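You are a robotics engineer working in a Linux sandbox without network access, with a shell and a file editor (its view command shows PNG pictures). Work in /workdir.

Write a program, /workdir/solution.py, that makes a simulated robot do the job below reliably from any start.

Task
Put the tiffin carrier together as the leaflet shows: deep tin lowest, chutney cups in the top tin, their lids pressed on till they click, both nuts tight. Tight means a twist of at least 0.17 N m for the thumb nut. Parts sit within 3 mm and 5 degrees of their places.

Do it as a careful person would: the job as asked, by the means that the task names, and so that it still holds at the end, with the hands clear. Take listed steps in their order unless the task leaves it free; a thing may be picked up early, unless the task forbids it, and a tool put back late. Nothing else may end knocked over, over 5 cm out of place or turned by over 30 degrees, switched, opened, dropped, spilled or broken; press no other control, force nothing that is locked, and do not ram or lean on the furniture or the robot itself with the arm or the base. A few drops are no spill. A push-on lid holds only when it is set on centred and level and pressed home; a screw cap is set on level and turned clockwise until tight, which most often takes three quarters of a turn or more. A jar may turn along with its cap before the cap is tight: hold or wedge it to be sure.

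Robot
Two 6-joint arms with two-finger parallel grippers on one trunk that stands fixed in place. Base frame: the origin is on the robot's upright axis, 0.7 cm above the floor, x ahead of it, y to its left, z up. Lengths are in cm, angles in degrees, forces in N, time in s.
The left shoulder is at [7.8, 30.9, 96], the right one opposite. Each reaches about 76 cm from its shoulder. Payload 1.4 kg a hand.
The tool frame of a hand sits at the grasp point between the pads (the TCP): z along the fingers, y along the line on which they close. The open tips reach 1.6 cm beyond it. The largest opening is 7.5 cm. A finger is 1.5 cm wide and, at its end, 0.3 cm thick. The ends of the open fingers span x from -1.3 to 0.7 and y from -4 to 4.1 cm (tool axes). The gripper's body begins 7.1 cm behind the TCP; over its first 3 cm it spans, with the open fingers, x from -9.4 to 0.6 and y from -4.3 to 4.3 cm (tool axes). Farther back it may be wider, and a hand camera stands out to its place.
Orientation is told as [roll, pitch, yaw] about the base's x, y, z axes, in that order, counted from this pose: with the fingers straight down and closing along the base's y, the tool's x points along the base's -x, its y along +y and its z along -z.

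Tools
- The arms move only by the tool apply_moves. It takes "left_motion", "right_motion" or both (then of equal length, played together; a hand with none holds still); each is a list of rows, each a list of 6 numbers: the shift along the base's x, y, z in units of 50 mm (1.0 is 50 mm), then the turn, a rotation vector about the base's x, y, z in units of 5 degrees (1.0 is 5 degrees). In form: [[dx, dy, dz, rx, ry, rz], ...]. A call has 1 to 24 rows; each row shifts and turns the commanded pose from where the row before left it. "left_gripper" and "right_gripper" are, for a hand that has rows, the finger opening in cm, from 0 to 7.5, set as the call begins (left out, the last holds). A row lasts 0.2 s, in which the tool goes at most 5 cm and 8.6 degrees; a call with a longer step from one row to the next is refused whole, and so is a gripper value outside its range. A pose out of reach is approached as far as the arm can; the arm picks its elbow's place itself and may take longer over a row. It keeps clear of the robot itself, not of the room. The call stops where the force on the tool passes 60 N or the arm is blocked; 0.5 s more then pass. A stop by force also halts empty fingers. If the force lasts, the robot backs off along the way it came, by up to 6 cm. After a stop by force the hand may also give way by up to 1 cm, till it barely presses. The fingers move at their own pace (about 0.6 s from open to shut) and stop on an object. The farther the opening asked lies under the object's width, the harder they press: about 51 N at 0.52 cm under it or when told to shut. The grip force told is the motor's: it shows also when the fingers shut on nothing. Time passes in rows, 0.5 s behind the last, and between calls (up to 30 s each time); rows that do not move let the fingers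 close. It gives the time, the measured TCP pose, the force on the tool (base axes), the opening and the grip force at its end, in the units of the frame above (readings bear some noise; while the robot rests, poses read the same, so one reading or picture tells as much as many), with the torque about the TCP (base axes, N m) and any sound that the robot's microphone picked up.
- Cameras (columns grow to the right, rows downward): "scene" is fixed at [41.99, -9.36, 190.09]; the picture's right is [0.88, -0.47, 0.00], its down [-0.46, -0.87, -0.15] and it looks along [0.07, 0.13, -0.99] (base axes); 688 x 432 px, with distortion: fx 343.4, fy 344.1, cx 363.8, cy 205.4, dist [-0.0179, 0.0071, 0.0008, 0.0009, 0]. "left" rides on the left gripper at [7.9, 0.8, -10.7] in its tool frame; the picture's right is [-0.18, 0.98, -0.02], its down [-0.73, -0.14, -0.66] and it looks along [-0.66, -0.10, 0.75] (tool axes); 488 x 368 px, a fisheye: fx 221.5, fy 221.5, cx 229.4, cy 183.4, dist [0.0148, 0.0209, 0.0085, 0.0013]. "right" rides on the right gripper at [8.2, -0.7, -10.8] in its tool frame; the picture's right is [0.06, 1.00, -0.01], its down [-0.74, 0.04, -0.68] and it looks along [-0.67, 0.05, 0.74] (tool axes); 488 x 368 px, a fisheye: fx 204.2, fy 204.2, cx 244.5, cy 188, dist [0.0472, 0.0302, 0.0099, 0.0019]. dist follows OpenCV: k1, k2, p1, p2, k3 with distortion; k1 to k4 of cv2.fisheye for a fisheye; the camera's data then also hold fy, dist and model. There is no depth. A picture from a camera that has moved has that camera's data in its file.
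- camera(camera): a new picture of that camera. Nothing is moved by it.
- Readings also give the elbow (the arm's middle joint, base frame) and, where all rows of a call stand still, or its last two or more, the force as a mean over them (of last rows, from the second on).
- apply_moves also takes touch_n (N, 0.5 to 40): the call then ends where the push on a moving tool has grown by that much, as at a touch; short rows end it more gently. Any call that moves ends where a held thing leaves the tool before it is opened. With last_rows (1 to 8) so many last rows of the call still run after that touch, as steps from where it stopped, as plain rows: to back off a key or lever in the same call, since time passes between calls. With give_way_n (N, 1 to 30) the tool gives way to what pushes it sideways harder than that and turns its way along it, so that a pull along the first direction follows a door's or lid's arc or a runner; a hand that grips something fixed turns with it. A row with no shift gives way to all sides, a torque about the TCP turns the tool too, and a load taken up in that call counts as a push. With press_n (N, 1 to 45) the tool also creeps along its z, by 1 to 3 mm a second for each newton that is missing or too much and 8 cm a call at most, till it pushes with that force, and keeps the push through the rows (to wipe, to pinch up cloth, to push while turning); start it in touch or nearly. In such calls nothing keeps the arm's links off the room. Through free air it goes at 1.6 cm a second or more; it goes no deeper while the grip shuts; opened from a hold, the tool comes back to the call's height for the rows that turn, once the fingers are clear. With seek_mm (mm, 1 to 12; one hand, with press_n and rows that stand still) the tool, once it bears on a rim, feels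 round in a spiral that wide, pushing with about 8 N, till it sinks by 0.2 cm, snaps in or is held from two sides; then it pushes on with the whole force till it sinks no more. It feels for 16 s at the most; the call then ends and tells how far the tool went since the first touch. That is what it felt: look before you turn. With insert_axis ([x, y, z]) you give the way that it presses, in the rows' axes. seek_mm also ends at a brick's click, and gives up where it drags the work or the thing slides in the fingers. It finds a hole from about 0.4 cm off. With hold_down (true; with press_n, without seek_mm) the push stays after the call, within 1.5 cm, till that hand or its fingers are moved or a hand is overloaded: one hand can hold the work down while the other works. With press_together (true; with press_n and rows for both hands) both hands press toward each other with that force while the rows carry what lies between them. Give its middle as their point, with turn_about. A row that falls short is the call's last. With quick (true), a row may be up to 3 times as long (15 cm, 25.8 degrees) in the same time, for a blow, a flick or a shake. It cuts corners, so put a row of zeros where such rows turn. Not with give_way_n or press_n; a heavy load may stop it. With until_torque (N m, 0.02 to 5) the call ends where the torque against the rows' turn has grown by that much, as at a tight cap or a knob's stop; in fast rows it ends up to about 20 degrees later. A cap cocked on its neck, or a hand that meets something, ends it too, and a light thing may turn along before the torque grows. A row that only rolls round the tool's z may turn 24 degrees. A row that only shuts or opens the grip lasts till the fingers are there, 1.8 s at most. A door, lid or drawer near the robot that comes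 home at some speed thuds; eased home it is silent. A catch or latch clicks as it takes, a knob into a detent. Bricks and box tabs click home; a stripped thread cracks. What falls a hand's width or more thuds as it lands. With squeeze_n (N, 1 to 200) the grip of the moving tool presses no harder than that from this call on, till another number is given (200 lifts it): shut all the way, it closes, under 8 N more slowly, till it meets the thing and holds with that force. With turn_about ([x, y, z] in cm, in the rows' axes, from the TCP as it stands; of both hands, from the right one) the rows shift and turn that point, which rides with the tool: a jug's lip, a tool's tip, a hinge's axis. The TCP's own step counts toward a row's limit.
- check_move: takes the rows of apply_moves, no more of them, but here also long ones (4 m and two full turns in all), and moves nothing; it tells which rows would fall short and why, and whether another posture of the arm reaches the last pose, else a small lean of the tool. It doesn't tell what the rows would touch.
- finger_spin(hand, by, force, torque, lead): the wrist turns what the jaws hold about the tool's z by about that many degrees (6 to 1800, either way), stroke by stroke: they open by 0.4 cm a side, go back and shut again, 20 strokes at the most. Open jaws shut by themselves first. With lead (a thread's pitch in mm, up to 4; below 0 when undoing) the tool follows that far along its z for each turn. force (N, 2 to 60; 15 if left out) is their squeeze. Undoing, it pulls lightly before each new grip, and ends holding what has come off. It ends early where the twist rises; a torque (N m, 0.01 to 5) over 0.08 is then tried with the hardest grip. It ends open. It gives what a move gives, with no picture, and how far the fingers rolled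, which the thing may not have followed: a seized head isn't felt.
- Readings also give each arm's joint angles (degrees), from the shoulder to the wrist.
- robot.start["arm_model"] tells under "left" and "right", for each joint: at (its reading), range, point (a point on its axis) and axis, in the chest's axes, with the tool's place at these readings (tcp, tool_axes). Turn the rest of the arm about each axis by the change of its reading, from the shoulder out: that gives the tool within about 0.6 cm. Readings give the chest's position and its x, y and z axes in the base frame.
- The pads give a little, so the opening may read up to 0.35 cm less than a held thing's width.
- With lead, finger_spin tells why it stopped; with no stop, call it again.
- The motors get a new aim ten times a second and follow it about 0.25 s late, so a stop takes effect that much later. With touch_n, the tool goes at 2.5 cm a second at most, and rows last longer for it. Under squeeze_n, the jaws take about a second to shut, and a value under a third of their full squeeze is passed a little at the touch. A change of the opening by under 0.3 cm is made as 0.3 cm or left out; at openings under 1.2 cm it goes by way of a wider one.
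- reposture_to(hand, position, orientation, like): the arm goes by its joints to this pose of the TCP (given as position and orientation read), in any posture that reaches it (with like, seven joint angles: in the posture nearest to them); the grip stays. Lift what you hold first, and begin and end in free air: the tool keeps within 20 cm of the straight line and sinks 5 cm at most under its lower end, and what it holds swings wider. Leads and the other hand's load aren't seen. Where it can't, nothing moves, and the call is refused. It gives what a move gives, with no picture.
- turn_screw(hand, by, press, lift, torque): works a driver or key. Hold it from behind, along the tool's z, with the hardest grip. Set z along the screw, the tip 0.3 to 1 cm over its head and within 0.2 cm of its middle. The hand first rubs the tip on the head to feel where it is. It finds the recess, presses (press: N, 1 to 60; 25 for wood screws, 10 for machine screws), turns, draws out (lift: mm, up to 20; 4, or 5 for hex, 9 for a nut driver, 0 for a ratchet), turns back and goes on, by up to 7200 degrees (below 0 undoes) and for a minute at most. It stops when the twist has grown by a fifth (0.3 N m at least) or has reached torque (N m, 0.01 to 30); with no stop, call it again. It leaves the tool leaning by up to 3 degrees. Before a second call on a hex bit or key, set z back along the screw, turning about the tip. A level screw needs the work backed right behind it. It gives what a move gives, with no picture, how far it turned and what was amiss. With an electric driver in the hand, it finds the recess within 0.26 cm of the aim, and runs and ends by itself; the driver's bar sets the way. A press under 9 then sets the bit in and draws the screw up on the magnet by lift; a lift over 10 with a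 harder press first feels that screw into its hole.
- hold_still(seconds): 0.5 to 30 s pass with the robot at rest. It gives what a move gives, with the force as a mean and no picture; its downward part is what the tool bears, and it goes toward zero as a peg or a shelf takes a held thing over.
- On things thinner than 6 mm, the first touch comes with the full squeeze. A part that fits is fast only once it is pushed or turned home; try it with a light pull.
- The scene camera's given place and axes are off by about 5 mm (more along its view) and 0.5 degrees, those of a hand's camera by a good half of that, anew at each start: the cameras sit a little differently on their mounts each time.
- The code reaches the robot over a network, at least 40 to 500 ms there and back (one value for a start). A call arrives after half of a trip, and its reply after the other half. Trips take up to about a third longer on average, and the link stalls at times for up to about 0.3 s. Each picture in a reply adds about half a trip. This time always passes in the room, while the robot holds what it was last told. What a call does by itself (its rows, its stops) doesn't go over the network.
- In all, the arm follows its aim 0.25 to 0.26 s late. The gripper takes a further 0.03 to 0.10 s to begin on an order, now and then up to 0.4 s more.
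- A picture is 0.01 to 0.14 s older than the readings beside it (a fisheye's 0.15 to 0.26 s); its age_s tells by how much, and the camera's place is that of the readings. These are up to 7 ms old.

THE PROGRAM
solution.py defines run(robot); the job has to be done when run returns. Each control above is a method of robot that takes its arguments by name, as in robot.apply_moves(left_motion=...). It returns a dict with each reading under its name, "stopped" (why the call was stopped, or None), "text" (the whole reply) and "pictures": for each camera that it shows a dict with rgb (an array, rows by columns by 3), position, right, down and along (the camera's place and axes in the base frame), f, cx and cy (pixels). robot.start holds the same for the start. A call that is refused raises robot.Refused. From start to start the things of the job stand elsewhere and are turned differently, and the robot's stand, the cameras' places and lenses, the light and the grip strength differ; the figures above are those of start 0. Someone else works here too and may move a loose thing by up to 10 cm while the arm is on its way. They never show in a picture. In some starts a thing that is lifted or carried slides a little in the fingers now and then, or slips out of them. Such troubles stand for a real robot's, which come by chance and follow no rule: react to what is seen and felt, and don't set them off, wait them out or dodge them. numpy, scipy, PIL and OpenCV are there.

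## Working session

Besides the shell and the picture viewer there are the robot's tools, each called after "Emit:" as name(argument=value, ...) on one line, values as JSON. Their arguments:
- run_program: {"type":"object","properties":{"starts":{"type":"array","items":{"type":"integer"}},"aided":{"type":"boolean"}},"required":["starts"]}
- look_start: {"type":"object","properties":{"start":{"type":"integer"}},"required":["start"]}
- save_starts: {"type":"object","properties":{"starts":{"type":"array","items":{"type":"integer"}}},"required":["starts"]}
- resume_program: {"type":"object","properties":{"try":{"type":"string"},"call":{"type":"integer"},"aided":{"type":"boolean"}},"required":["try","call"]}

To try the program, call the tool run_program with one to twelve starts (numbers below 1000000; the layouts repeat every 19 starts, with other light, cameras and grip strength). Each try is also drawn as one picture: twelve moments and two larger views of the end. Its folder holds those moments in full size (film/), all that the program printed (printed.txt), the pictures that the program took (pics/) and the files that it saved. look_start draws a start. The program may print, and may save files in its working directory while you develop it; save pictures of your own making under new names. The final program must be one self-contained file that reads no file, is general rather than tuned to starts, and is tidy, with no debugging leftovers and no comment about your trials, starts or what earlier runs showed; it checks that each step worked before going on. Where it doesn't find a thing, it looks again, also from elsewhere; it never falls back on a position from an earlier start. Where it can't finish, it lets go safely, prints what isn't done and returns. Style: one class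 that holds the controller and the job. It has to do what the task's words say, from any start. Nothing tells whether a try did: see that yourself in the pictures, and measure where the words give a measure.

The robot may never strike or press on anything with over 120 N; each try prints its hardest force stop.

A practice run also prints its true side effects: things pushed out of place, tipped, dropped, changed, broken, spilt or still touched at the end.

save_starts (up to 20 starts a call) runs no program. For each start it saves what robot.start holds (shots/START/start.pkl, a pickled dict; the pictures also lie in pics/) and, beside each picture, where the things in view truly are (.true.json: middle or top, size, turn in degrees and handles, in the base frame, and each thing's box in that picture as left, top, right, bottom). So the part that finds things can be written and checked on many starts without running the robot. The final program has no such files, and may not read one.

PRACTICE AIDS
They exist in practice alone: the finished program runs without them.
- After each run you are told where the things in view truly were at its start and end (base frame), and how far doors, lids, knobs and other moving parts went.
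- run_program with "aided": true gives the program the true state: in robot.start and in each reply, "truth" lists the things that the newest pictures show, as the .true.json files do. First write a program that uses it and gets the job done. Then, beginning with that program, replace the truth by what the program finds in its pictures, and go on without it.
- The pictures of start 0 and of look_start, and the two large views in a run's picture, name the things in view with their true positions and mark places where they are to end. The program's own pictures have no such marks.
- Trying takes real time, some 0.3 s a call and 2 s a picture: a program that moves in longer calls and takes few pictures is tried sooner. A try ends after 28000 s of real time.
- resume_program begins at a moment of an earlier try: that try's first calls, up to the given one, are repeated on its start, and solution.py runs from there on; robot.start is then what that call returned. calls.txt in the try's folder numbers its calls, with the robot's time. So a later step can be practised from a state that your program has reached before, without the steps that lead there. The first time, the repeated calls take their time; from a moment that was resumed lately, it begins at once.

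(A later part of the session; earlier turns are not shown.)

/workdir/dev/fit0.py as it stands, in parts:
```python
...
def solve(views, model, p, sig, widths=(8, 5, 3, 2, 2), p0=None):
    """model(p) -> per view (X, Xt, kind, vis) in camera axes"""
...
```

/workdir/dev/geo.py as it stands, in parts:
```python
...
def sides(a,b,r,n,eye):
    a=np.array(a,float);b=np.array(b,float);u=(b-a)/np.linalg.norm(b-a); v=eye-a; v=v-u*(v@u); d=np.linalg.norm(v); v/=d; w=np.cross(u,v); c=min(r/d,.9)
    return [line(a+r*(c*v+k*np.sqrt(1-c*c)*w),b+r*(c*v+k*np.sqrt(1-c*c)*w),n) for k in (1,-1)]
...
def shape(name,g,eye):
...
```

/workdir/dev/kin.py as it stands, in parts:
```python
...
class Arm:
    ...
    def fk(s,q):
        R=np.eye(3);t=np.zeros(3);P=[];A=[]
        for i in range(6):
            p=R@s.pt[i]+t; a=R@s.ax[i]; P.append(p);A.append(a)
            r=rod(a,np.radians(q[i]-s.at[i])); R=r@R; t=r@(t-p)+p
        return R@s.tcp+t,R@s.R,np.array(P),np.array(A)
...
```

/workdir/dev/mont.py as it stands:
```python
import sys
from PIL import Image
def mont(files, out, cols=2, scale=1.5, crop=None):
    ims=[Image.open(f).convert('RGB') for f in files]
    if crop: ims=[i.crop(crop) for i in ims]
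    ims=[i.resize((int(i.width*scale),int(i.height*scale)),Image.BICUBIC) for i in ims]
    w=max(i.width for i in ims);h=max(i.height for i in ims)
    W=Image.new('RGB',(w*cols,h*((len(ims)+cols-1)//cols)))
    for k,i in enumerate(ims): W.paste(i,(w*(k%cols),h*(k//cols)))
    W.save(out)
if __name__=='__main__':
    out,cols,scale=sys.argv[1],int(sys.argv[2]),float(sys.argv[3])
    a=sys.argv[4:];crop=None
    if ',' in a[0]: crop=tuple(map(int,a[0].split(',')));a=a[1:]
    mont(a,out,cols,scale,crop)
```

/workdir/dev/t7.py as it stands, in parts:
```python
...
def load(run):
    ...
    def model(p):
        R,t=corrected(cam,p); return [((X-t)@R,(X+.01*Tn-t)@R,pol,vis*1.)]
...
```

View /workdir/v/m0.png

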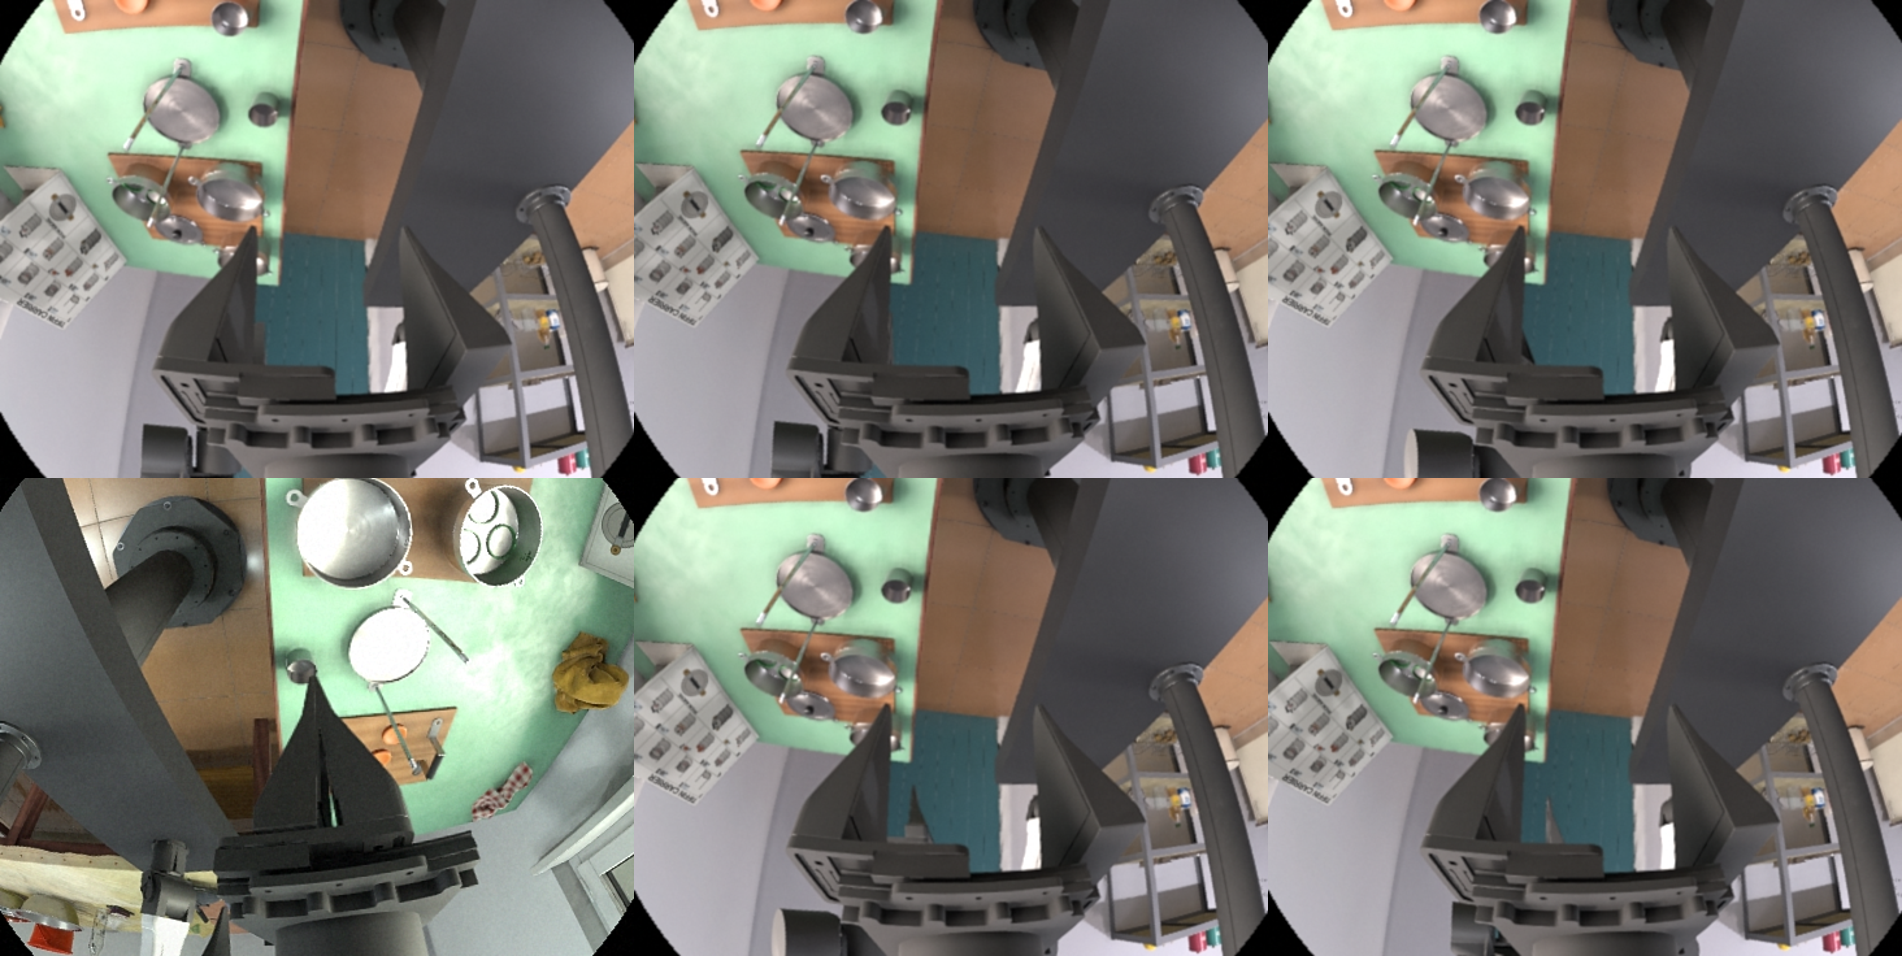

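```bash
cd /workdir; P=runs/004_start2/film; python3 -c "
from PIL import Image; print(Image.open('$P/04_49s.png').size)"; python3 dev/mont.py v/m0.png 2 1.3 $P/03_32s.png $P/04_49s.png $P/05_60s.png $P/06_78s.png
```

```text
(640, 400)
```

View /workdir/v/m0.png

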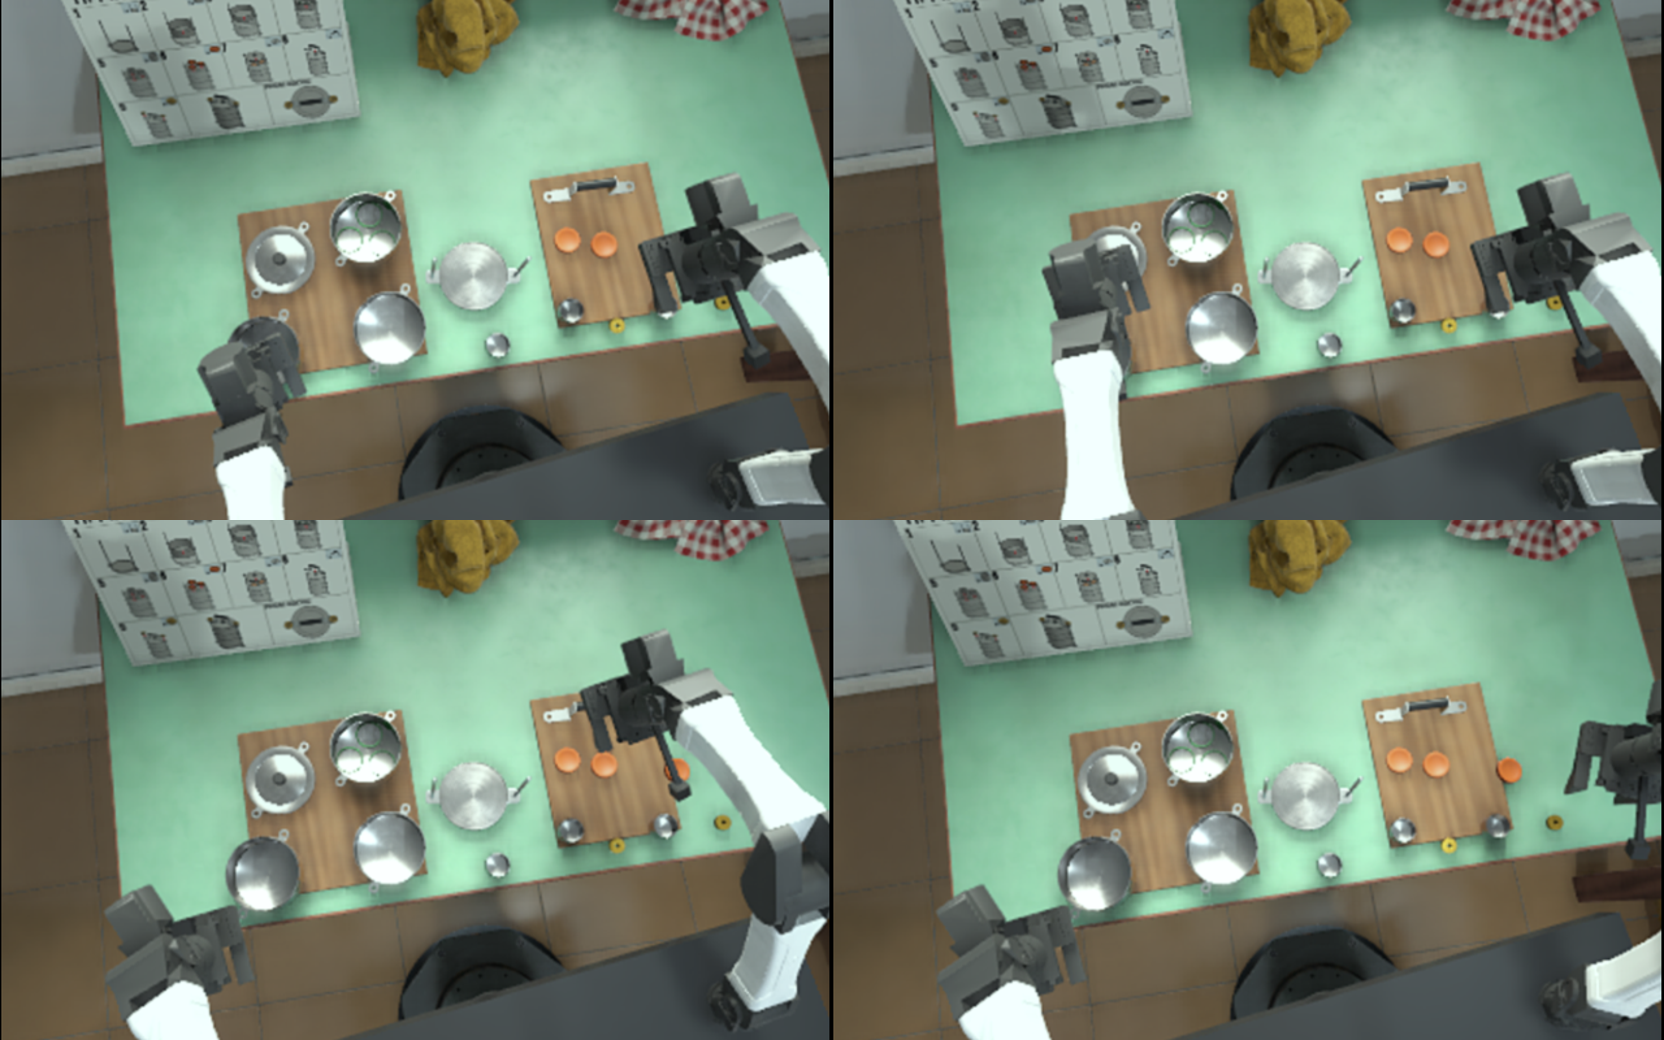

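```bash
cd /workdir/dev; cat > t11.py <<'E'
from kin import *
np.set_printoptions(precision=3,suppress=True,linewidth=200)
for s,h in ((0,'left'),(0,'right'),(5,'right')):
    st=pickle.load(open(f'../shots/{s}/start.pkl','rb'))
    a=Arm(st['arm_model'][h],np.array(st['chest position']))
    x,R,P,A=a.fk([0,0,90,90,90,0]); print(st['chest position'],x,R.ravel()); print(np.c_[P,A,a.rng])
E
python3 t11.py
```

```text
[-0.0, -0.0, 96.01] [ 28.104  30.005 104.384] [-1.  0.  0.  0.  1.  0. -0.  0. -1.]
[[   6.      30.      91.92     0.       0.      -1.    -148.     173.   ]
 [   7.999   30.      96.01     0.       1.       0.     -88.     118.   ]
 [   8.001   29.995  122.408    0.       1.       0.       2.     175.   ]
 [  32.498   29.994  128.41     0.       1.       0.     -88.      88.   ]
 [  36.449   30.003  121.014    1.      -0.       0.       2.     178.   ]
 [  32.498   30.001  117.48    -0.      -0.       1.    -118.     118.   ]]
[-0.0, -0.0, 96.01] [ 28.1   -30.001 104.376] [-1.  0.  0.  0.  1. -0. -0. -0. -1.]
[[   6.     -30.      91.92     0.       0.       1.    -148.     173.   ]
 [   7.999  -30.002   96.01     0.       1.       0.     -88.     118.   ]
 [   8.002  -29.997  122.409    0.       1.       0.       2.     175.   ]
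 [  32.494  -30.001  128.409    0.       1.       0.     -88.      88.   ]
 [  36.452  -30.     121.004   -1.       0.       0.       2.     178.   ]
 [  32.503  -30.006  117.479    0.      -0.      -1.    -118.     118.   ]]
[0.01, -0.01, 96.0] [ 28.115 -30.013 104.372] [-1.  0.  0.  0.  1. -0. -0. -0. -1.]
[[   6.01   -30.01    91.91     0.       0.       1.    -148.     173.   ]
 [   8.012  -30.003   96.      -0.       1.       0.     -88.     118.   ]
 [   8.009  -30.004  122.396   -0.       1.      -0.       2.     175.   ]
 [  32.507  -30.004  128.401   -0.       1.      -0.     -88.      88.   ]
 [  36.461  -30.005  121.003   -1.      -0.      -0.       2.     178.   ]
 [  32.51   -30.012  117.47     0.      -0.      -1.    -118.     118.   ]]
```

```bash
mkdir -p /workdir/src && cd /workdir/src && cat > a_math.py <<'E'
"""Put a tiffin carrier together with two arms.

One Gaussian estimate holds the arms' errors, the cameras' places and the pose of every part. Each
picture improves it by fitting the parts' outlines. Grasps and paths are planned on that estimate,
and every step is checked by eye or by feel before the next one begins.
Lengths are in cm. Angles are in degrees, except in twists, which are in radians.
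"""
import itertools
import math
from types import SimpleNamespace as Record

import cv2
import numpy as np
from scipy.spatial.transform import Rotation

DEG = math.pi / 180
UP = np.array([0.0, 0.0, 1.0])
FINGERS_DOWN = np.diag([-1.0, 1.0, -1.0])


# ---------------------------------------------------------------- poses

def turn(vector):
    return cv2.Rodrigues(np.array(vector, float))[0]


def turn_vector(rotation):
    return Rotation.from_matrix(rotation).as_rotvec()


def pose(place=(0, 0, 0), rotation=None):
    result = np.eye(4)
    result[:3, 3] = place
    if rotation is not None:
        result[:3, :3] = rotation
    return result


def level(place, yaw=0.0):
    return pose(place, turn(UP * yaw * DEG))


def nudge(twist):
    return pose(twist[:3], turn(twist[3:6]))


def inverse(frame):
    return pose(-frame[:3, 3] @ frame[:3, :3], frame[:3, :3].T)


def carry(frame, points):
    return np.asarray(points) @ frame[:3, :3].T + frame[:3, 3]


def shifted(frame, offset):
    return pose(frame[:3, 3] + offset, frame[:3, :3])


def gap(start, end):
    """The shift and the turn, both in base axes, that lead from one pose to another."""
    return np.r_[end[:3, 3] - start[:3, 3], turn_vector(end[:3, :3] @ start[:3, :3].T)]


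def advanced(frame, step):
    return pose(frame[:3, 3] + step[:3], turn(step[3:]) @ frame[:3, :3])


def adjoint(frame):
    """Maps a twist in the frame's own axes to a twist about the base's origin."""
    rotation = frame[:3, :3]
    result = np.zeros((6, 6))
    result[:3, :3] = result[3:, 3:] = rotation
    result[:3, 3:] = np.cross(frame[:3, 3], rotation.T).T
    return result


def norm(vectors):
    return np.linalg.norm(vectors, axis=-1)


def unit(vectors):
    return vectors / (norm(vectors)[..., None] + 1e-12)


def heading(azimuth):
    azimuth = np.asarray(azimuth) * DEG
    return np.stack([np.cos(azimuth), np.sin(azimuth), 0 * azimuth], -1)


def bearing(vector):
    return math.degrees(math.atan2(vector[1], vector[0]))


def wrapped(angle, period=360):
    return (angle + period / 2) % period - period / 2


def slant(frame):
    return math.degrees(math.acos(min(1.0, max(-1.0, frame[2, 2]))))


def hand_pose(place, azimuth, tilt, lean=0.0):
    """A hand that faces the azimuth, its fingers tilted forward and leaning to the left."""
    return pose(place, turn(UP * azimuth * DEG) @ turn([lean * DEG, 0, 0])
                @ turn([0, -tilt * DEG, 0]) @ FINGERS_DOWN)


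# ---------------------------------------------------------------- arm kinematics

def forward(arm, angles):
    """The tool's pose at these joint angles, and a point and a direction of each joint's axis."""
    frame, points, axes = np.eye(4), [], []
    for point, axis, angle in zip(arm.points, arm.axes, angles - arm.at):
        point, axis = carry(frame, point), frame[:3, :3] @ axis
        rotation = turn(axis * angle * DEG)
        frame = pose(point - rotation @ point, rotation) @ frame
        points.append(point)
        axes.append(axis)
    return frame @ arm.tool_at, np.array(points), np.array(axes)


def measure_links(arm):
    """Reads the link lengths off the arm's model, in a posture that lays them all in one plane."""
    tool, points, axes = forward(arm, np.array([0.0, 0, 90, 90, 90, 0]))
    forearm = points[3] - points[2]
    arm.foot, arm.shoulder, arm.mirror = points[0], points[1], np.sign(axes[0, 2])
    arm.upper, arm.lower = norm(points[2] - points[1]), norm(forearm)
    arm.crook = math.atan2(forearm[2], forearm[0])
    arm.drop = points[3, 2] - points[4, 2]
    arm.wrist = carry(inverse(tool), [points[5, 0], points[5, 1], points[4, 2]])


def joint_angles(arm, tool):
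    """The joint angles for a tool pose, and how many degrees the tightest joint has to spare."""
    wrist = carry(tool, arm.wrist)
    swing = bearing(wrist - arm.foot)
    local = turn(UP * -swing * DEG) @ tool[:3, :3]
    pitch = math.atan2(local[0, 2], local[2, 2]) % (2 * math.pi)
    yaw = math.asin(min(1.0, max(-1.0, local[1, 2])))
    out = norm((wrist - arm.foot)[:2]) - (arm.shoulder - arm.foot)[0] - arm.drop * math.sin(pitch)
    rise = wrist[2] - arm.shoulder[2] - arm.drop * math.cos(pitch)
    cosine = (out ** 2 + rise ** 2 - arm.upper ** 2 - arm.lower ** 2) / (2 * arm.upper * arm.lower)
    bend = math.acos(min(1.0, max(-1.0, cosine)))
    lift = math.atan2(out, rise) - math.atan2(arm.lower * math.sin(bend), arm.upper + arm.lower * math.cos(bend))
    hinge = np.array([math.cos(pitch), 0, -math.sin(pitch)])
    roll = math.atan2(-hinge @ local[:, 1], hinge @ local[:, 0])
    elbow = bend + arm.crook
    angles = np.array([swing * DEG * arm.mirror, lift, elbow, pitch - lift - elbow,
                       math.pi / 2 - yaw * arm.mirror, roll * arm.mirror]) / DEG
    stretch = bend / DEG - 18 - 500 * max(0.0, cosine - 1)
    return angles, min(stretch, np.min(angles - arm.limits[:, 0]), np.min(arm.limits[:, 1] - angles))


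def error_terms(angles, tool, points, axes):
    """What each joint's error may consist of: an offset, a wave over its turn, and sag."""
    weight = np.cross((tool[:3, 3] + points[5]) / 2 - points, -UP) / 50
    return np.hstack([np.diag(term) for term in (np.ones(6), np.sin(angles * DEG), np.cos(angles * DEG),
                                                 np.sum(weight * axes, 1))])


ERROR_SPREADS = [0.1, 0.2, 0.2, 2.5, 0.8, 2.0] + 2 * [0.15, 0.2, 0.15, 0.2, 0.7, 0.2] + [0, 0.4, 0.4, 1.6, 1.0, 0]


E
cat > /workdir/dev/t12.py <<'E'
exec(open('/workdir/src/a_math.py').read())
import pickle
st=pickle.load(open('/workdir/shots/3/start.pkl','rb'))
for h in ('left','right'):
    m=st['arm_model'][h]; J=[0,1,3,4,5,6]; ch=np.array(st['chest position'])
    arm=Record(at=np.array(m['at'])[J],limits=np.array(m['range'])[J],points=np.array(m['point'])[J]+ch,axes=unit(np.array(m['axis'])[J]),tool_at=pose(m['tcp']+ch,Rotation.from_matrix(np.array(m['tool_axes']).T).as_matrix()))
    measure_links(arm)
    rng=np.random.default_rng(0)
    for k in range(3):
        q=np.array([0,20,80,40,90,0])+rng.uniform(-1,1,6)*[50,20,30,40,50,100]
        print(q.round(1),*[np.round(v,1) for v in joint_angles(arm,forward(arm,q)[0])])
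E
python3 /workdir/dev/t12.py
```

```text
[ 13.7  10.8  52.5   1.3 121.3  82.6] [ 13.7  10.8  52.5   1.3 121.3  82.6] 20.7
[ 10.7  29.2  82.6  74.8 121.6 -99.5] [ 10.7  29.2  82.6  74.8 121.6 -99.5] 13.2
[ 35.7   1.3  93.8  14.1 126.3   8.3] [ 35.7   1.3  93.8  14.1 126.3   8.3] 51.7
[ 13.7  10.8  52.5   1.3 121.3  82.6] [ 13.7  10.8  52.5   1.3 121.3  82.5] 20.7
[ 10.7  29.2  82.6  74.8 121.6 -99.5] [ 10.7  29.2  82.6  74.8 121.6 -99.5] 13.2
[ 35.7   1.3  93.8  14.1 126.3   8.3] [ 35.7   1.3  93.8  14.  126.3   8.3] 51.7
```

```bash
cd /workdir/src && cat > b_shapes.py <<'E'
# ---------------------------------------------------------------- shapes of the parts and of the hand

SPAN = 6.95  # from the carrier's axis to a rod
HEIGHT = {'frame': 16.0, 'deep tin': 5.6, 'shallow tin': 3.85, 'top tin': 5.0, 'tiffin lid': 2.48,
          'handle': 4.93, 'cup': 3.1, 'cup lid': 0.87, 'nut': 1.35}
FRAME = Record(disc=5.8, top=1.27, rod=0.275, tab=1.14, tab_end=8.0, tab_top=0.3)
TIN = Record(rim=5.88, mouth=5.62, wall=5.55, band=1.2, floor=0.3, floor_edge=5.6, lug_drop=0.82, lug=0.81, hole=0.36)
SEAT = Record(out=2.9, inner=2.03, outer=2.23, top=0.8)
LID = Record(rim=5.84, top=0.78, dish=4.33, dish_top=0.72, lug_top=0.77, knob=0.9)
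HANDLE = Record(tab_top=0.32, half=1.01, hole=0.35, post=3.45, bar=0.68, bar_level=4.22)
CUP = Record(rim=1.95, mouth=1.78, wall=1.9)
CAP = Record(rim=2.13, foot=2.13)
NUT = Record(head=1.22, neck=0.5, boss=0.65, hole=0.29)
# Cross-sections of a finger, as its z, its thickness and the x of its far edge.
FINGER = np.array([(1.55, 0.2, -0.55), (-1.4, 0.66, -2.9), (-5.13, 2.22, -5.9), (-6.4, 2.38, -7.0)])
FINGER_BACK = 0.74


def arc(centre, radius, step, sign=0, middle=0.0, half=180.0):
    """Points and tangents of a level arc. Sign 1 tells that its inside is brighter, -1 its outside."""
    count = max(4, round(2 * half * DEG * round(radius, 1) / step))
    out = heading(middle + half * ((2 * np.arange(count) + 1) / count - 1))
    return np.asarray(centre) + radius * out, np.cross(UP, out), sign


def line(start, end, step):
    start, run = np.array(start, float), np.subtract(end, start)
    count = max(2, round(round(float(norm(run)), 1) / step))
    return start + np.outer((np.arange(count) + 0.5) / count, run), np.tile(unit(run), (count, 1)), 0


def flanks(start, end, radius, eye, step):
    """The two lines that bound a cylinder, seen from the eye."""
    start, end = np.array(start, float), np.array(end, float)
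    axis = unit(end - start)
    sight = eye - start - axis * ((eye - start) @ axis)
    near = min(0.9, radius / norm(sight))
    offsets = [radius * unit(near * unit(sight) + side * math.sqrt(1 - near ** 2) * np.cross(axis, unit(sight)))
               for side in (1, -1)]
    return [line(start + offset, end + offset, step) for offset in offsets]


def seat_places():
    return SEAT.out * heading([90, 210, 330])


def outline(kind, eye, step):
    """The edges that a part may show to an eye, in the part's own axes."""
    facing, top = bearing(eye), HEIGHT[kind]

    def rim(radius, z, sign=0):
        return arc([0, 0, z], radius, step, sign)

    def foot(radius, z, half=60):
        return arc([0, 0, z], radius, step, 0, facing, half)

    def wall(radius, low, high):
        return flanks([0, 0, low], [0, 0, high], radius, eye, step)

    def lugs(z, radius, hole, half=115):
        return [edge for side in (1, -1) for edge in (
            arc([side * SPAN, 0, z], radius, 0.6 * step, 0, 90 - 90 * side, half),
            arc([side * SPAN, 0, z], hole, 0.6 * step))]

    if kind == 'frame':
        edges = [rim(FRAME.disc, FRAME.top), foot(FRAME.disc, 0, 50)]
        for side in (1, -1):
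            x, z = side * SPAN, FRAME.tab_top
            edges += flanks([x, 0, 1.2], [x, 0, 12], FRAME.rod, eye, 1.5 * step)
            edges += flanks([x, 0, 12], [x, 0, top - 0.1], FRAME.rod, eye, 0.7 * step)
            edges += [arc([x, 0, top], 0.8 * FRAME.rod, step, 0, bearing([x, 0, 0] - eye), 40),
                      line([side * FRAME.tab_end, -0.6, z], [side * FRAME.tab_end, 0.6, z], step)]
            edges += [line([side * 6, y, z], [side * 7.5, y, z], step) for y in (FRAME.tab, -FRAME.tab)]
        return edges
    if kind.endswith('tin'):
        edges = [rim(TIN.rim, top, 1), rim(TIN.mouth, top, -1), foot(TIN.rim, top - TIN.band, 55),
                 foot(TIN.wall, 0, 55), arc([0, 0, TIN.floor], TIN.floor_edge, 2 * step)]
        edges += wall(TIN.wall, 0.4, top - TIN.band - 0.2) + lugs(top - TIN.lug_drop, TIN.lug, TIN.hole)
        if kind == 'top tin':
            edges += [arc(seat + SEAT.top * UP, radius, step, sign)
                      for seat in seat_places() for radius, sign in ((SEAT.inner, 1), (SEAT.outer, -1))]
        return edges
    if kind == 'tiffin lid':
        return ([rim(LID.rim, LID.top), rim(LID.dish, LID.dish_top), rim(LID.knob, top)]
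                + wall(LID.knob, 1.5, top - 0.15) + lugs(LID.lug_top, TIN.lug, TIN.hole))
    if kind == 'handle':
        z = HANDLE.tab_top
        edges = lugs(z, HANDLE.half, HANDLE.hole, 90)
        edges += flanks([-3.2, 0, HANDLE.bar_level], [3.2, 0, HANDLE.bar_level], HANDLE.bar, eye, step)
        for side, y in itertools.product((1, -1), (HANDLE.half, -HANDLE.half)):
            edges += [line([side * 3.7, y, z], [side * 6.6, y, z], step),
                      line([side * HANDLE.post, y, 0.5], [side * HANDLE.post, y, 3.5], step)]
        return edges
    if kind == 'cup':
        return [rim(CUP.rim, top, 1), rim(CUP.mouth, top, -1), foot(CUP.wall, 0)] + wall(CUP.wall, 0.2, top - 0.3)
    if kind == 'cup lid':
        return [rim(CAP.rim, top), foot(CAP.foot, 0, 70)] + wall(CAP.foot, 0.1, top - 0.1)
    return [rim(NUT.head, top), foot(NUT.head, NUT.neck, 70), rim(NUT.hole, top)] + wall(NUT.head, NUT.neck, top)


def solids(kind):
    """A part as upright tubes: x, y, inner radius, outer radius, lowest z and highest z."""
    top = HEIGHT[kind]

    def pair(x, *tube):
        return [(x, 0, *tube), (-x, 0, *tube)]

    if kind == 'frame':
        tubes = [(0, 0, 0, 5.7, 0, 1.0)] + pair(SPAN, 0, FRAME.rod, 0, top) + pair(SPAN, 0, 1.05, 0, 0.25)
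    elif kind.endswith('tin'):
        tubes = [(0, 0, 5.5, 5.6, 0, top - 0.03), (0, 0, 5.6, 5.78, top - 1, top - 0.03), (0, 0, 0, 5.5, 0, 0.1)]
        tubes += pair(SPAN, 0.4, 0.75, top - 1, top - 0.85)
    elif kind == 'tiffin lid':
        tubes = [(0, 0, 0, 5.7, 0, 0.65), (0, 0, 0, 0.8, 0.65, top - 0.05)] + pair(SPAN, 0.4, 0.75, 0.6, 0.72)
    elif kind == 'handle':
        tubes = [(x, 0, 0, 0.55, 3.7, 4.75) for x in np.linspace(-3, 3, 9)]
        tubes += [(x, y, 0, 0.15, 0, 4.8) for x in (3.45, -3.45) for y in (-0.8, -0.27, 0.27, 0.8)]
        tubes += pair(4.5, 0, 0.9, 0, 0.25) + pair(5.7, 0, 0.9, 0, 0.25) + pair(SPAN, 0.4, 0.9, 0, 0.25)
    elif kind == 'cup':
        tubes = [(0, 0, 1.8, 1.87, 0, top - 0.03), (0, 0, 0, 1.8, 0, 0.1)]
    elif kind == 'cup lid':
        tubes = [(0, 0, 0, 2.08, 0, top - 0.05)]
    else:
        tubes = [(0, 0, 0, 1.17, NUT.neck, top - 0.03), (0, 0, 0, NUT.boss, 0, NUT.neck)]
    return np.array(tubes, float)


SOLIDS = {kind: solids(kind) for kind in HEIGHT}


def hidden(points, eye, tubes):
    """Which points lie behind the tubes, seen from the eye."""
    sight = (eye - points)[:, None]
    start = points[:, None, :2] - tubes[:, :2]
    skip = 0.2 / norm(sight)
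    inner, outer, low, high = tubes[:, 2:].T
    square, along = np.sum(sight[..., :2] ** 2, -1) + 1e-9, np.sum(start * sight[..., :2], -1)
    root = along ** 2 - square * (np.sum(start ** 2, -1) - outer ** 2)
    result = False
    for side in (1, -1):
        reach = (side * np.sqrt(root.clip(0)) - along) / square
        z = points[:, 2:] + reach * sight[..., 2]
        result = result | (root > 0) & (reach > skip) & (reach < 1) & (z > low) & (z < high)
    reach = (high - points[:, 2:]) / (sight[..., 2] + 1e-9)
    radius = norm(start + reach[..., None] * sight[..., :2])
    return np.any(result | (reach > skip) & (reach < 1) & (radius >= inner) & (radius < outer), 1)


def distance_to(points, tubes):
    """How far each point is from the nearest tube."""
    inner, outer, low, high = tubes[:, 2:].T
    radius = np.hypot(points[:, :1] - tubes[:, 0], points[:, 1:2] - tubes[:, 1])
    sideways = np.maximum(radius - outer, inner - radius).clip(0)
    upright = np.maximum(points[:, 2:] - high, low - points[:, 2:]).clip(0)
    return np.hypot(sideways, upright).min(1)


def skin(kind):
    """Points all over a part."""
    return np.vstack([arc([x, y, z], outer, 0.6)[0] for x, y, _, outer, low, high in SOLIDS[kind]
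                      for z in np.linspace(low, high, 1 + round(high - low))])


def finger_outline(width, eye):
    """The fingers' edges as their own camera sees them, in the tool's axes."""
    edges = []
    for side in (1, -1):
        back = [[FINGER_BACK, side * (width / 2 + y), z] for y, z in ((0.22, 1.05), (0.66, -1.4), (2.22, -5.13))]
        edges += [line(start, end, 0.25) for start, end in zip(back, back[1:])]
        edges.append(arc([0, 0, 0], 0, 1))
        edges[-1] = line([FINGER_BACK, side * (width / 2 + 0.03), 1.3], [FINGER_BACK, side * (width / 2 + 0.13), 1.3], 1)
        if width > 3.5 and width / 2 - side * eye[1] > 1:
            edges.append(line([-1.2, side * (width / 2 - 0.05), 0.43], [-4.9, side * (width / 2 + 0.17), -3.63], 0.3))
    return edges


def hand_blocks(width, mount):
    """The hand as blocks in the tool's axes, each given by its corners, indexed along its three sides."""
    def box(xs, ys, zs):
        return np.array(list(itertools.product(xs, ys, zs)), float).reshape(2, 2, 2, 3)

    blocks = [np.array([[[[x, side * (width / 2 + y), z] for y in (0, thick)] for x in (FINGER_BACK, far)]
                        for z, thick, far in sections])
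              for side in (1, -1) for sections in zip(FINGER, FINGER[1:])]
    blocks += [box((-9.4, 0.7), (-4.4, 4.4), (-6.6, -10)), box((-7.6, -1.2), (-3.2, 3.2), (-10, -20))]
    camera = carry(mount, box((-1.3, 1.3), (-1.3, 1.3), (-2.4, 0.2)))
    stalk = box((0, 1), (-0.5, 0.5), (-0.5, 0.5))
    stalk[0] += [-1.5, 0, -11.5]
    stalk[1] += camera.mean((0, 1, 2)) - [1, 0, 0]
    return blocks + [camera, stalk]


def block_surface(corners, spacing):
    """Points on the faces of a block."""
    counts = [2 + int(norm(np.diff(corners, axis=axis)).max() / spacing) for axis in range(3)]
    weights = [np.linspace([1, 0], [0, 1], count) for count in counts]
    outside = np.ones(counts, bool)
    outside[1:-1, 1:-1, 1:-1] = False
    return np.einsum('ai,bj,ck,ijkd->abcd', *weights, corners)[outside]


E
sed -i '/edges.append(arc(\[0, 0, 0\], 0, 1))/d; s/        edges\[-1\] = line(\[FINGER_BACK, side \* (width \/ 2 + 0.03), 1.3\], \[FINGER_BACK, side \* (width \/ 2 + 0.13), 1.3\], 1)/        edges.append(line([FINGER_BACK, side * width \/ 2, 1.3], [FINGER_BACK, side * (width \/ 2 + 0.15), 1.3], 1))/' b_shapes.py
cat > c_vision.py <<'E'
# ---------------------------------------------------------------- pictures

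def open_view(picture):
    """A picture with its lens, and the maps that the outline fits work on."""
    rgb = np.asarray(picture['rgb'])
    view = Record(rgb=rgb, fisheye=picture.get('model') == 'fisheye', dist=picture['dist'],
                  focal=np.array([picture['f'], picture['fy']]), centre=np.array([picture['cx'], picture['cy']]),
                  smooth=cv2.GaussianBlur(rgb.astype(np.float32), (0, 0), 0.7))
    axes = np.array([picture['right'], picture['down'], picture['along']]).T
    view.given = pose(picture['position'], Rotation.from_matrix(axes).as_matrix())
    unlit = cv2.morphologyEx((rgb.max(2) < 6).astype(np.uint8), cv2.MORPH_OPEN, np.ones((5, 5)))
    view.lit = cv2.dilate(unlit, np.ones((7, 7))) == 0
    view.lit[:3] = view.lit[-3:] = view.lit[:, :3] = view.lit[:, -3:] = False
    across, down = (cv2.Sobel(view.smooth, cv2.CV_32F, *order) / 8 for order in ((1, 0), (0, 1)))
    slopes = np.stack([norm(across * math.cos(a) + down * math.sin(a)) for a in np.arange(8) * math.pi / 8])
    slopes = slopes / (slopes.max(0) + 6)
    view.slopes = np.stack([cv2.GaussianBlur(layer, (0, 0), 1.0) for layer in slopes ** 3 - np.mean(slopes ** 3, 0)])
    return view


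def project(view, points):
    """Pixels of points given in the camera's axes."""
    k = view.dist
    if view.fisheye:
        radius = np.hypot(points[..., 0], points[..., 1]) + 1e-9
        angle = np.arctan2(radius, points[..., 2]).clip(0, 1.6)
        square = angle ** 2
        scale = angle * (1 + square * (k[0] + square * (k[1] + square * (k[2] + square * k[3])))) / radius
        return points[..., :2] * scale[..., None] * view.focal + view.centre
    x, y = (np.clip(points[..., axis] / np.maximum(points[..., 2], 1e-3), -3, 3) for axis in (0, 1))
    square = x * x + y * y
    scale = 1 + square * (k[0] + square * (k[1] + square * k[4]))
    return np.stack([x * scale + 2 * k[2] * x * y + k[3] * (square + 2 * x * x),
                     y * scale + 2 * k[3] * x * y + k[2] * (square + 2 * y * y)], -1) * view.focal + view.centre


def lookup(layer, pixels):
    index = np.rint(pixels).astype(int)
    return layer[index[..., 1].clip(0, layer.shape[0] - 1), index[..., 0].clip(0, layer.shape[1] - 1)]


def sample(image, pixels):
    pixels = pixels.astype(np.float32)
    return cv2.remap(image, pixels[..., 0], pixels[..., 1], cv2.INTER_LINEAR, borderMode=cv2.BORDER_REPLICATE)


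def cover(view, mask, points):
    """Marks the hull of these points, given in the camera's axes."""
    points = points[points[:, 2] > -0.1 * norm(points)]
    if len(points) > 2:
        cv2.fillConvexPoly(mask, cv2.convexHull(np.rint(project(view, points)).astype(np.int32)), 1)


def bundle(edges):
    return Record(points=np.vstack([edge[0] for edge in edges]), tangents=np.vstack([edge[1] for edge in edges]),
                  signs=np.concatenate([np.full(len(edge[0]), edge[2]) for edge in edges]),
                  curves=np.concatenate([np.full(len(edge[0]), k) for k, edge in enumerate(edges)]))


def subset(edges, keep):
    return Record(**{name: values[keep] for name, values in vars(edges).items()})


def trace(view, frame, scale, edges):
    """Pixels and normals of an outline, and how the pixels move with the part's twist and size."""
    points = carry(frame, scale * edges.points)
    pixels = project(view, points)
    by_shift = np.stack([project(view, points + 0.01 * axis) - pixels for axis in frame[:3, :3].T], -1) / 0.01
    lever = edges.points[:, None]
    motion = np.concatenate([by_shift, np.cross(scale * lever, by_shift), np.sum(by_shift * lever, -1)[..., None]], -1)
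    return pixels, unit(np.einsum('nij,nj->ni', by_shift, edges.tangents))[:, ::-1] * [1, -1], motion


def nearest_edges(view, pixels, normals, signs, reach):
    """For each outline point, how far along its normal the picture has an edge, and how clear that is."""
    steps = np.arange(-reach - 1, reach + 1.01, 0.5)
    across = pixels[:, None] + steps[:, None] * normals[:, None]
    along = normals[:, None, ::-1] * [1, -1]
    before, middle, after = (sample(view.smooth, across + side * along) for side in (-1, 0, 1))
    profile = (before + middle + after) / 3
    rise = (profile[:, 3:-1] - profile[:, 1:-3]) / 1.7
    slope = norm(rise) * (rise.sum(-1) * signs[:, None] >= 0)
    peaks = np.zeros_like(slope)
    peaks[:, 1:-1] = slope[:, 1:-1] * (slope[:, 1:-1] >= slope[:, :-2]) * (slope[:, 1:-1] > slope[:, 2:])
    peaks *= peaks > 0.55 * norm(after - before)[:, 2:-2]
    steps = steps[2:-2]
    best = np.argmax(np.sqrt(peaks) * np.exp(-(steps / reach) ** 2), 1).clip(1, len(steps) - 2)
    rows = np.arange(len(best))
    left, top, right = (slope[rows, best + side] for side in (-1, 0, 1))
    offset = steps[best] + 0.5 * np.clip(0.5 * (left - right) / np.minimum(left - 2 * top + right, -1e-6), -1, 1)
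    return offset, np.clip((peaks[rows, best] - 3) / 9, 0, 1) * lookup(view.clear, pixels)


def search(view, pixels, normals, motion, prior):
    """The change of pose and size, among those the prior allows, that puts an outline on the most edges."""
    values, vectors = np.linalg.eigh(prior)
    root = vectors * np.sqrt(values.clip(0))
    some = np.linspace(0, len(pixels) - 1, min(len(pixels), 120)).astype(int)
    pixels, motion = pixels[some], motion[some] @ root
    layers = np.rint(np.arctan2(normals[some, 1], normals[some, 0]) / (math.pi / 8)).astype(int) % 8
    sizes, axes = np.linalg.eigh(np.einsum('nij,nik->jk', motion, motion) / len(some))
    sizes = np.sqrt(sizes.clip(1e-9))
    if sizes.max() < 1.2:
        return np.zeros(len(prior))
    random, guesses = np.random.default_rng(0), np.zeros((1, len(prior)))
    spread = 1.3 * (sizes > 0.5)
    for count, width in ((int(np.clip(40 * sizes[-1] * sizes[-2], 1000, 8000)), 2.0), (2000, 1.0), (1000, 0.5), (500, 0)):
        guesses = np.resize(guesses, (count, len(prior))) + spread * random.normal(size=(count, len(prior))) @ axes.T
        moved = np.rint(pixels + (guesses @ motion.reshape(-1, len(prior)).T).reshape(count, -1, 2)).astype(int)
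        x, y = moved[..., 0].clip(0, view.lit.shape[1] - 1), moved[..., 1].clip(0, view.lit.shape[0] - 1)
        score = np.mean(view.slopes[layers, y, x] * view.clear[y, x], 1) - 0.002 * np.sum(guesses ** 2, 1)
        guesses = guesses[np.argsort(-score)[:count // 100]]
        spread = np.minimum(0.5, width / sizes) * (sizes > 0.5)
    return root @ guesses[0]


def fit(view, frame, scale, visible, prior):
    """Fits an outline to the picture. `visible` gives the edges to be seen at a pose; `prior` is the
    covariance of the part's twist against the camera and of its size. Returns the change found, the
    picture's information on it, and the share of the outline that the picture bears out."""
    edges = visible(frame)
    if len(edges.points) < 12:
        return None
    change = search(view, *trace(view, frame, scale, edges), prior)
    edges = visible(frame @ nudge(change))
    if len(edges.points) < 12:
        return None
    member = np.eye(edges.curves.max() + 1)[edges.curves]
    for reach in (3.5, 2.5, 2.0, 2.0):
        pixels, normals, motion = trace(view, frame @ nudge(change), scale + change[6], edges)
        offset, clarity = nearest_edges(view, pixels, normals, edges.signs, reach)
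        slope = np.einsum('ni,nij->nj', normals, motion)
        target, miss = offset + slope @ change, offset
        # A whole edge may seem displaced by glare or by an error of the model.
        slack = 0.3 ** 2 + (0.025 * view.focal[0] / norm(frame[:3, 3])) ** 2
        for width in np.linspace(reach, reach / 3, 4):
            weight = clarity / (1 + (miss / width) ** 2) ** 2 / 0.6 ** 2
            weighted = slope.T * weight
            shared, total = weighted @ member, weight @ member + 1 / slack
            information = weighted @ slope - shared / total @ shared.T
            evidence = weighted @ target - shared / total @ (weight * target @ member)
            change = prior @ np.linalg.solve(np.eye(7) + information @ prior, evidence)
            miss = target - slope @ change
            miss -= 0.5 * member @ (weight * miss @ member / total)
    agreement = clarity * np.exp(-0.5 * (miss / 0.8) ** 2)
    return Record(change=change, information=information, evidence=evidence, count=len(miss),
                  share=agreement.mean(), pixels=pixels, agreement=agreement, edges=edges, normals=normals,
                  surprise=change @ np.linalg.solve(np.eye(7) + information @ prior, evidence))


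E
```

```text
(no output)
```

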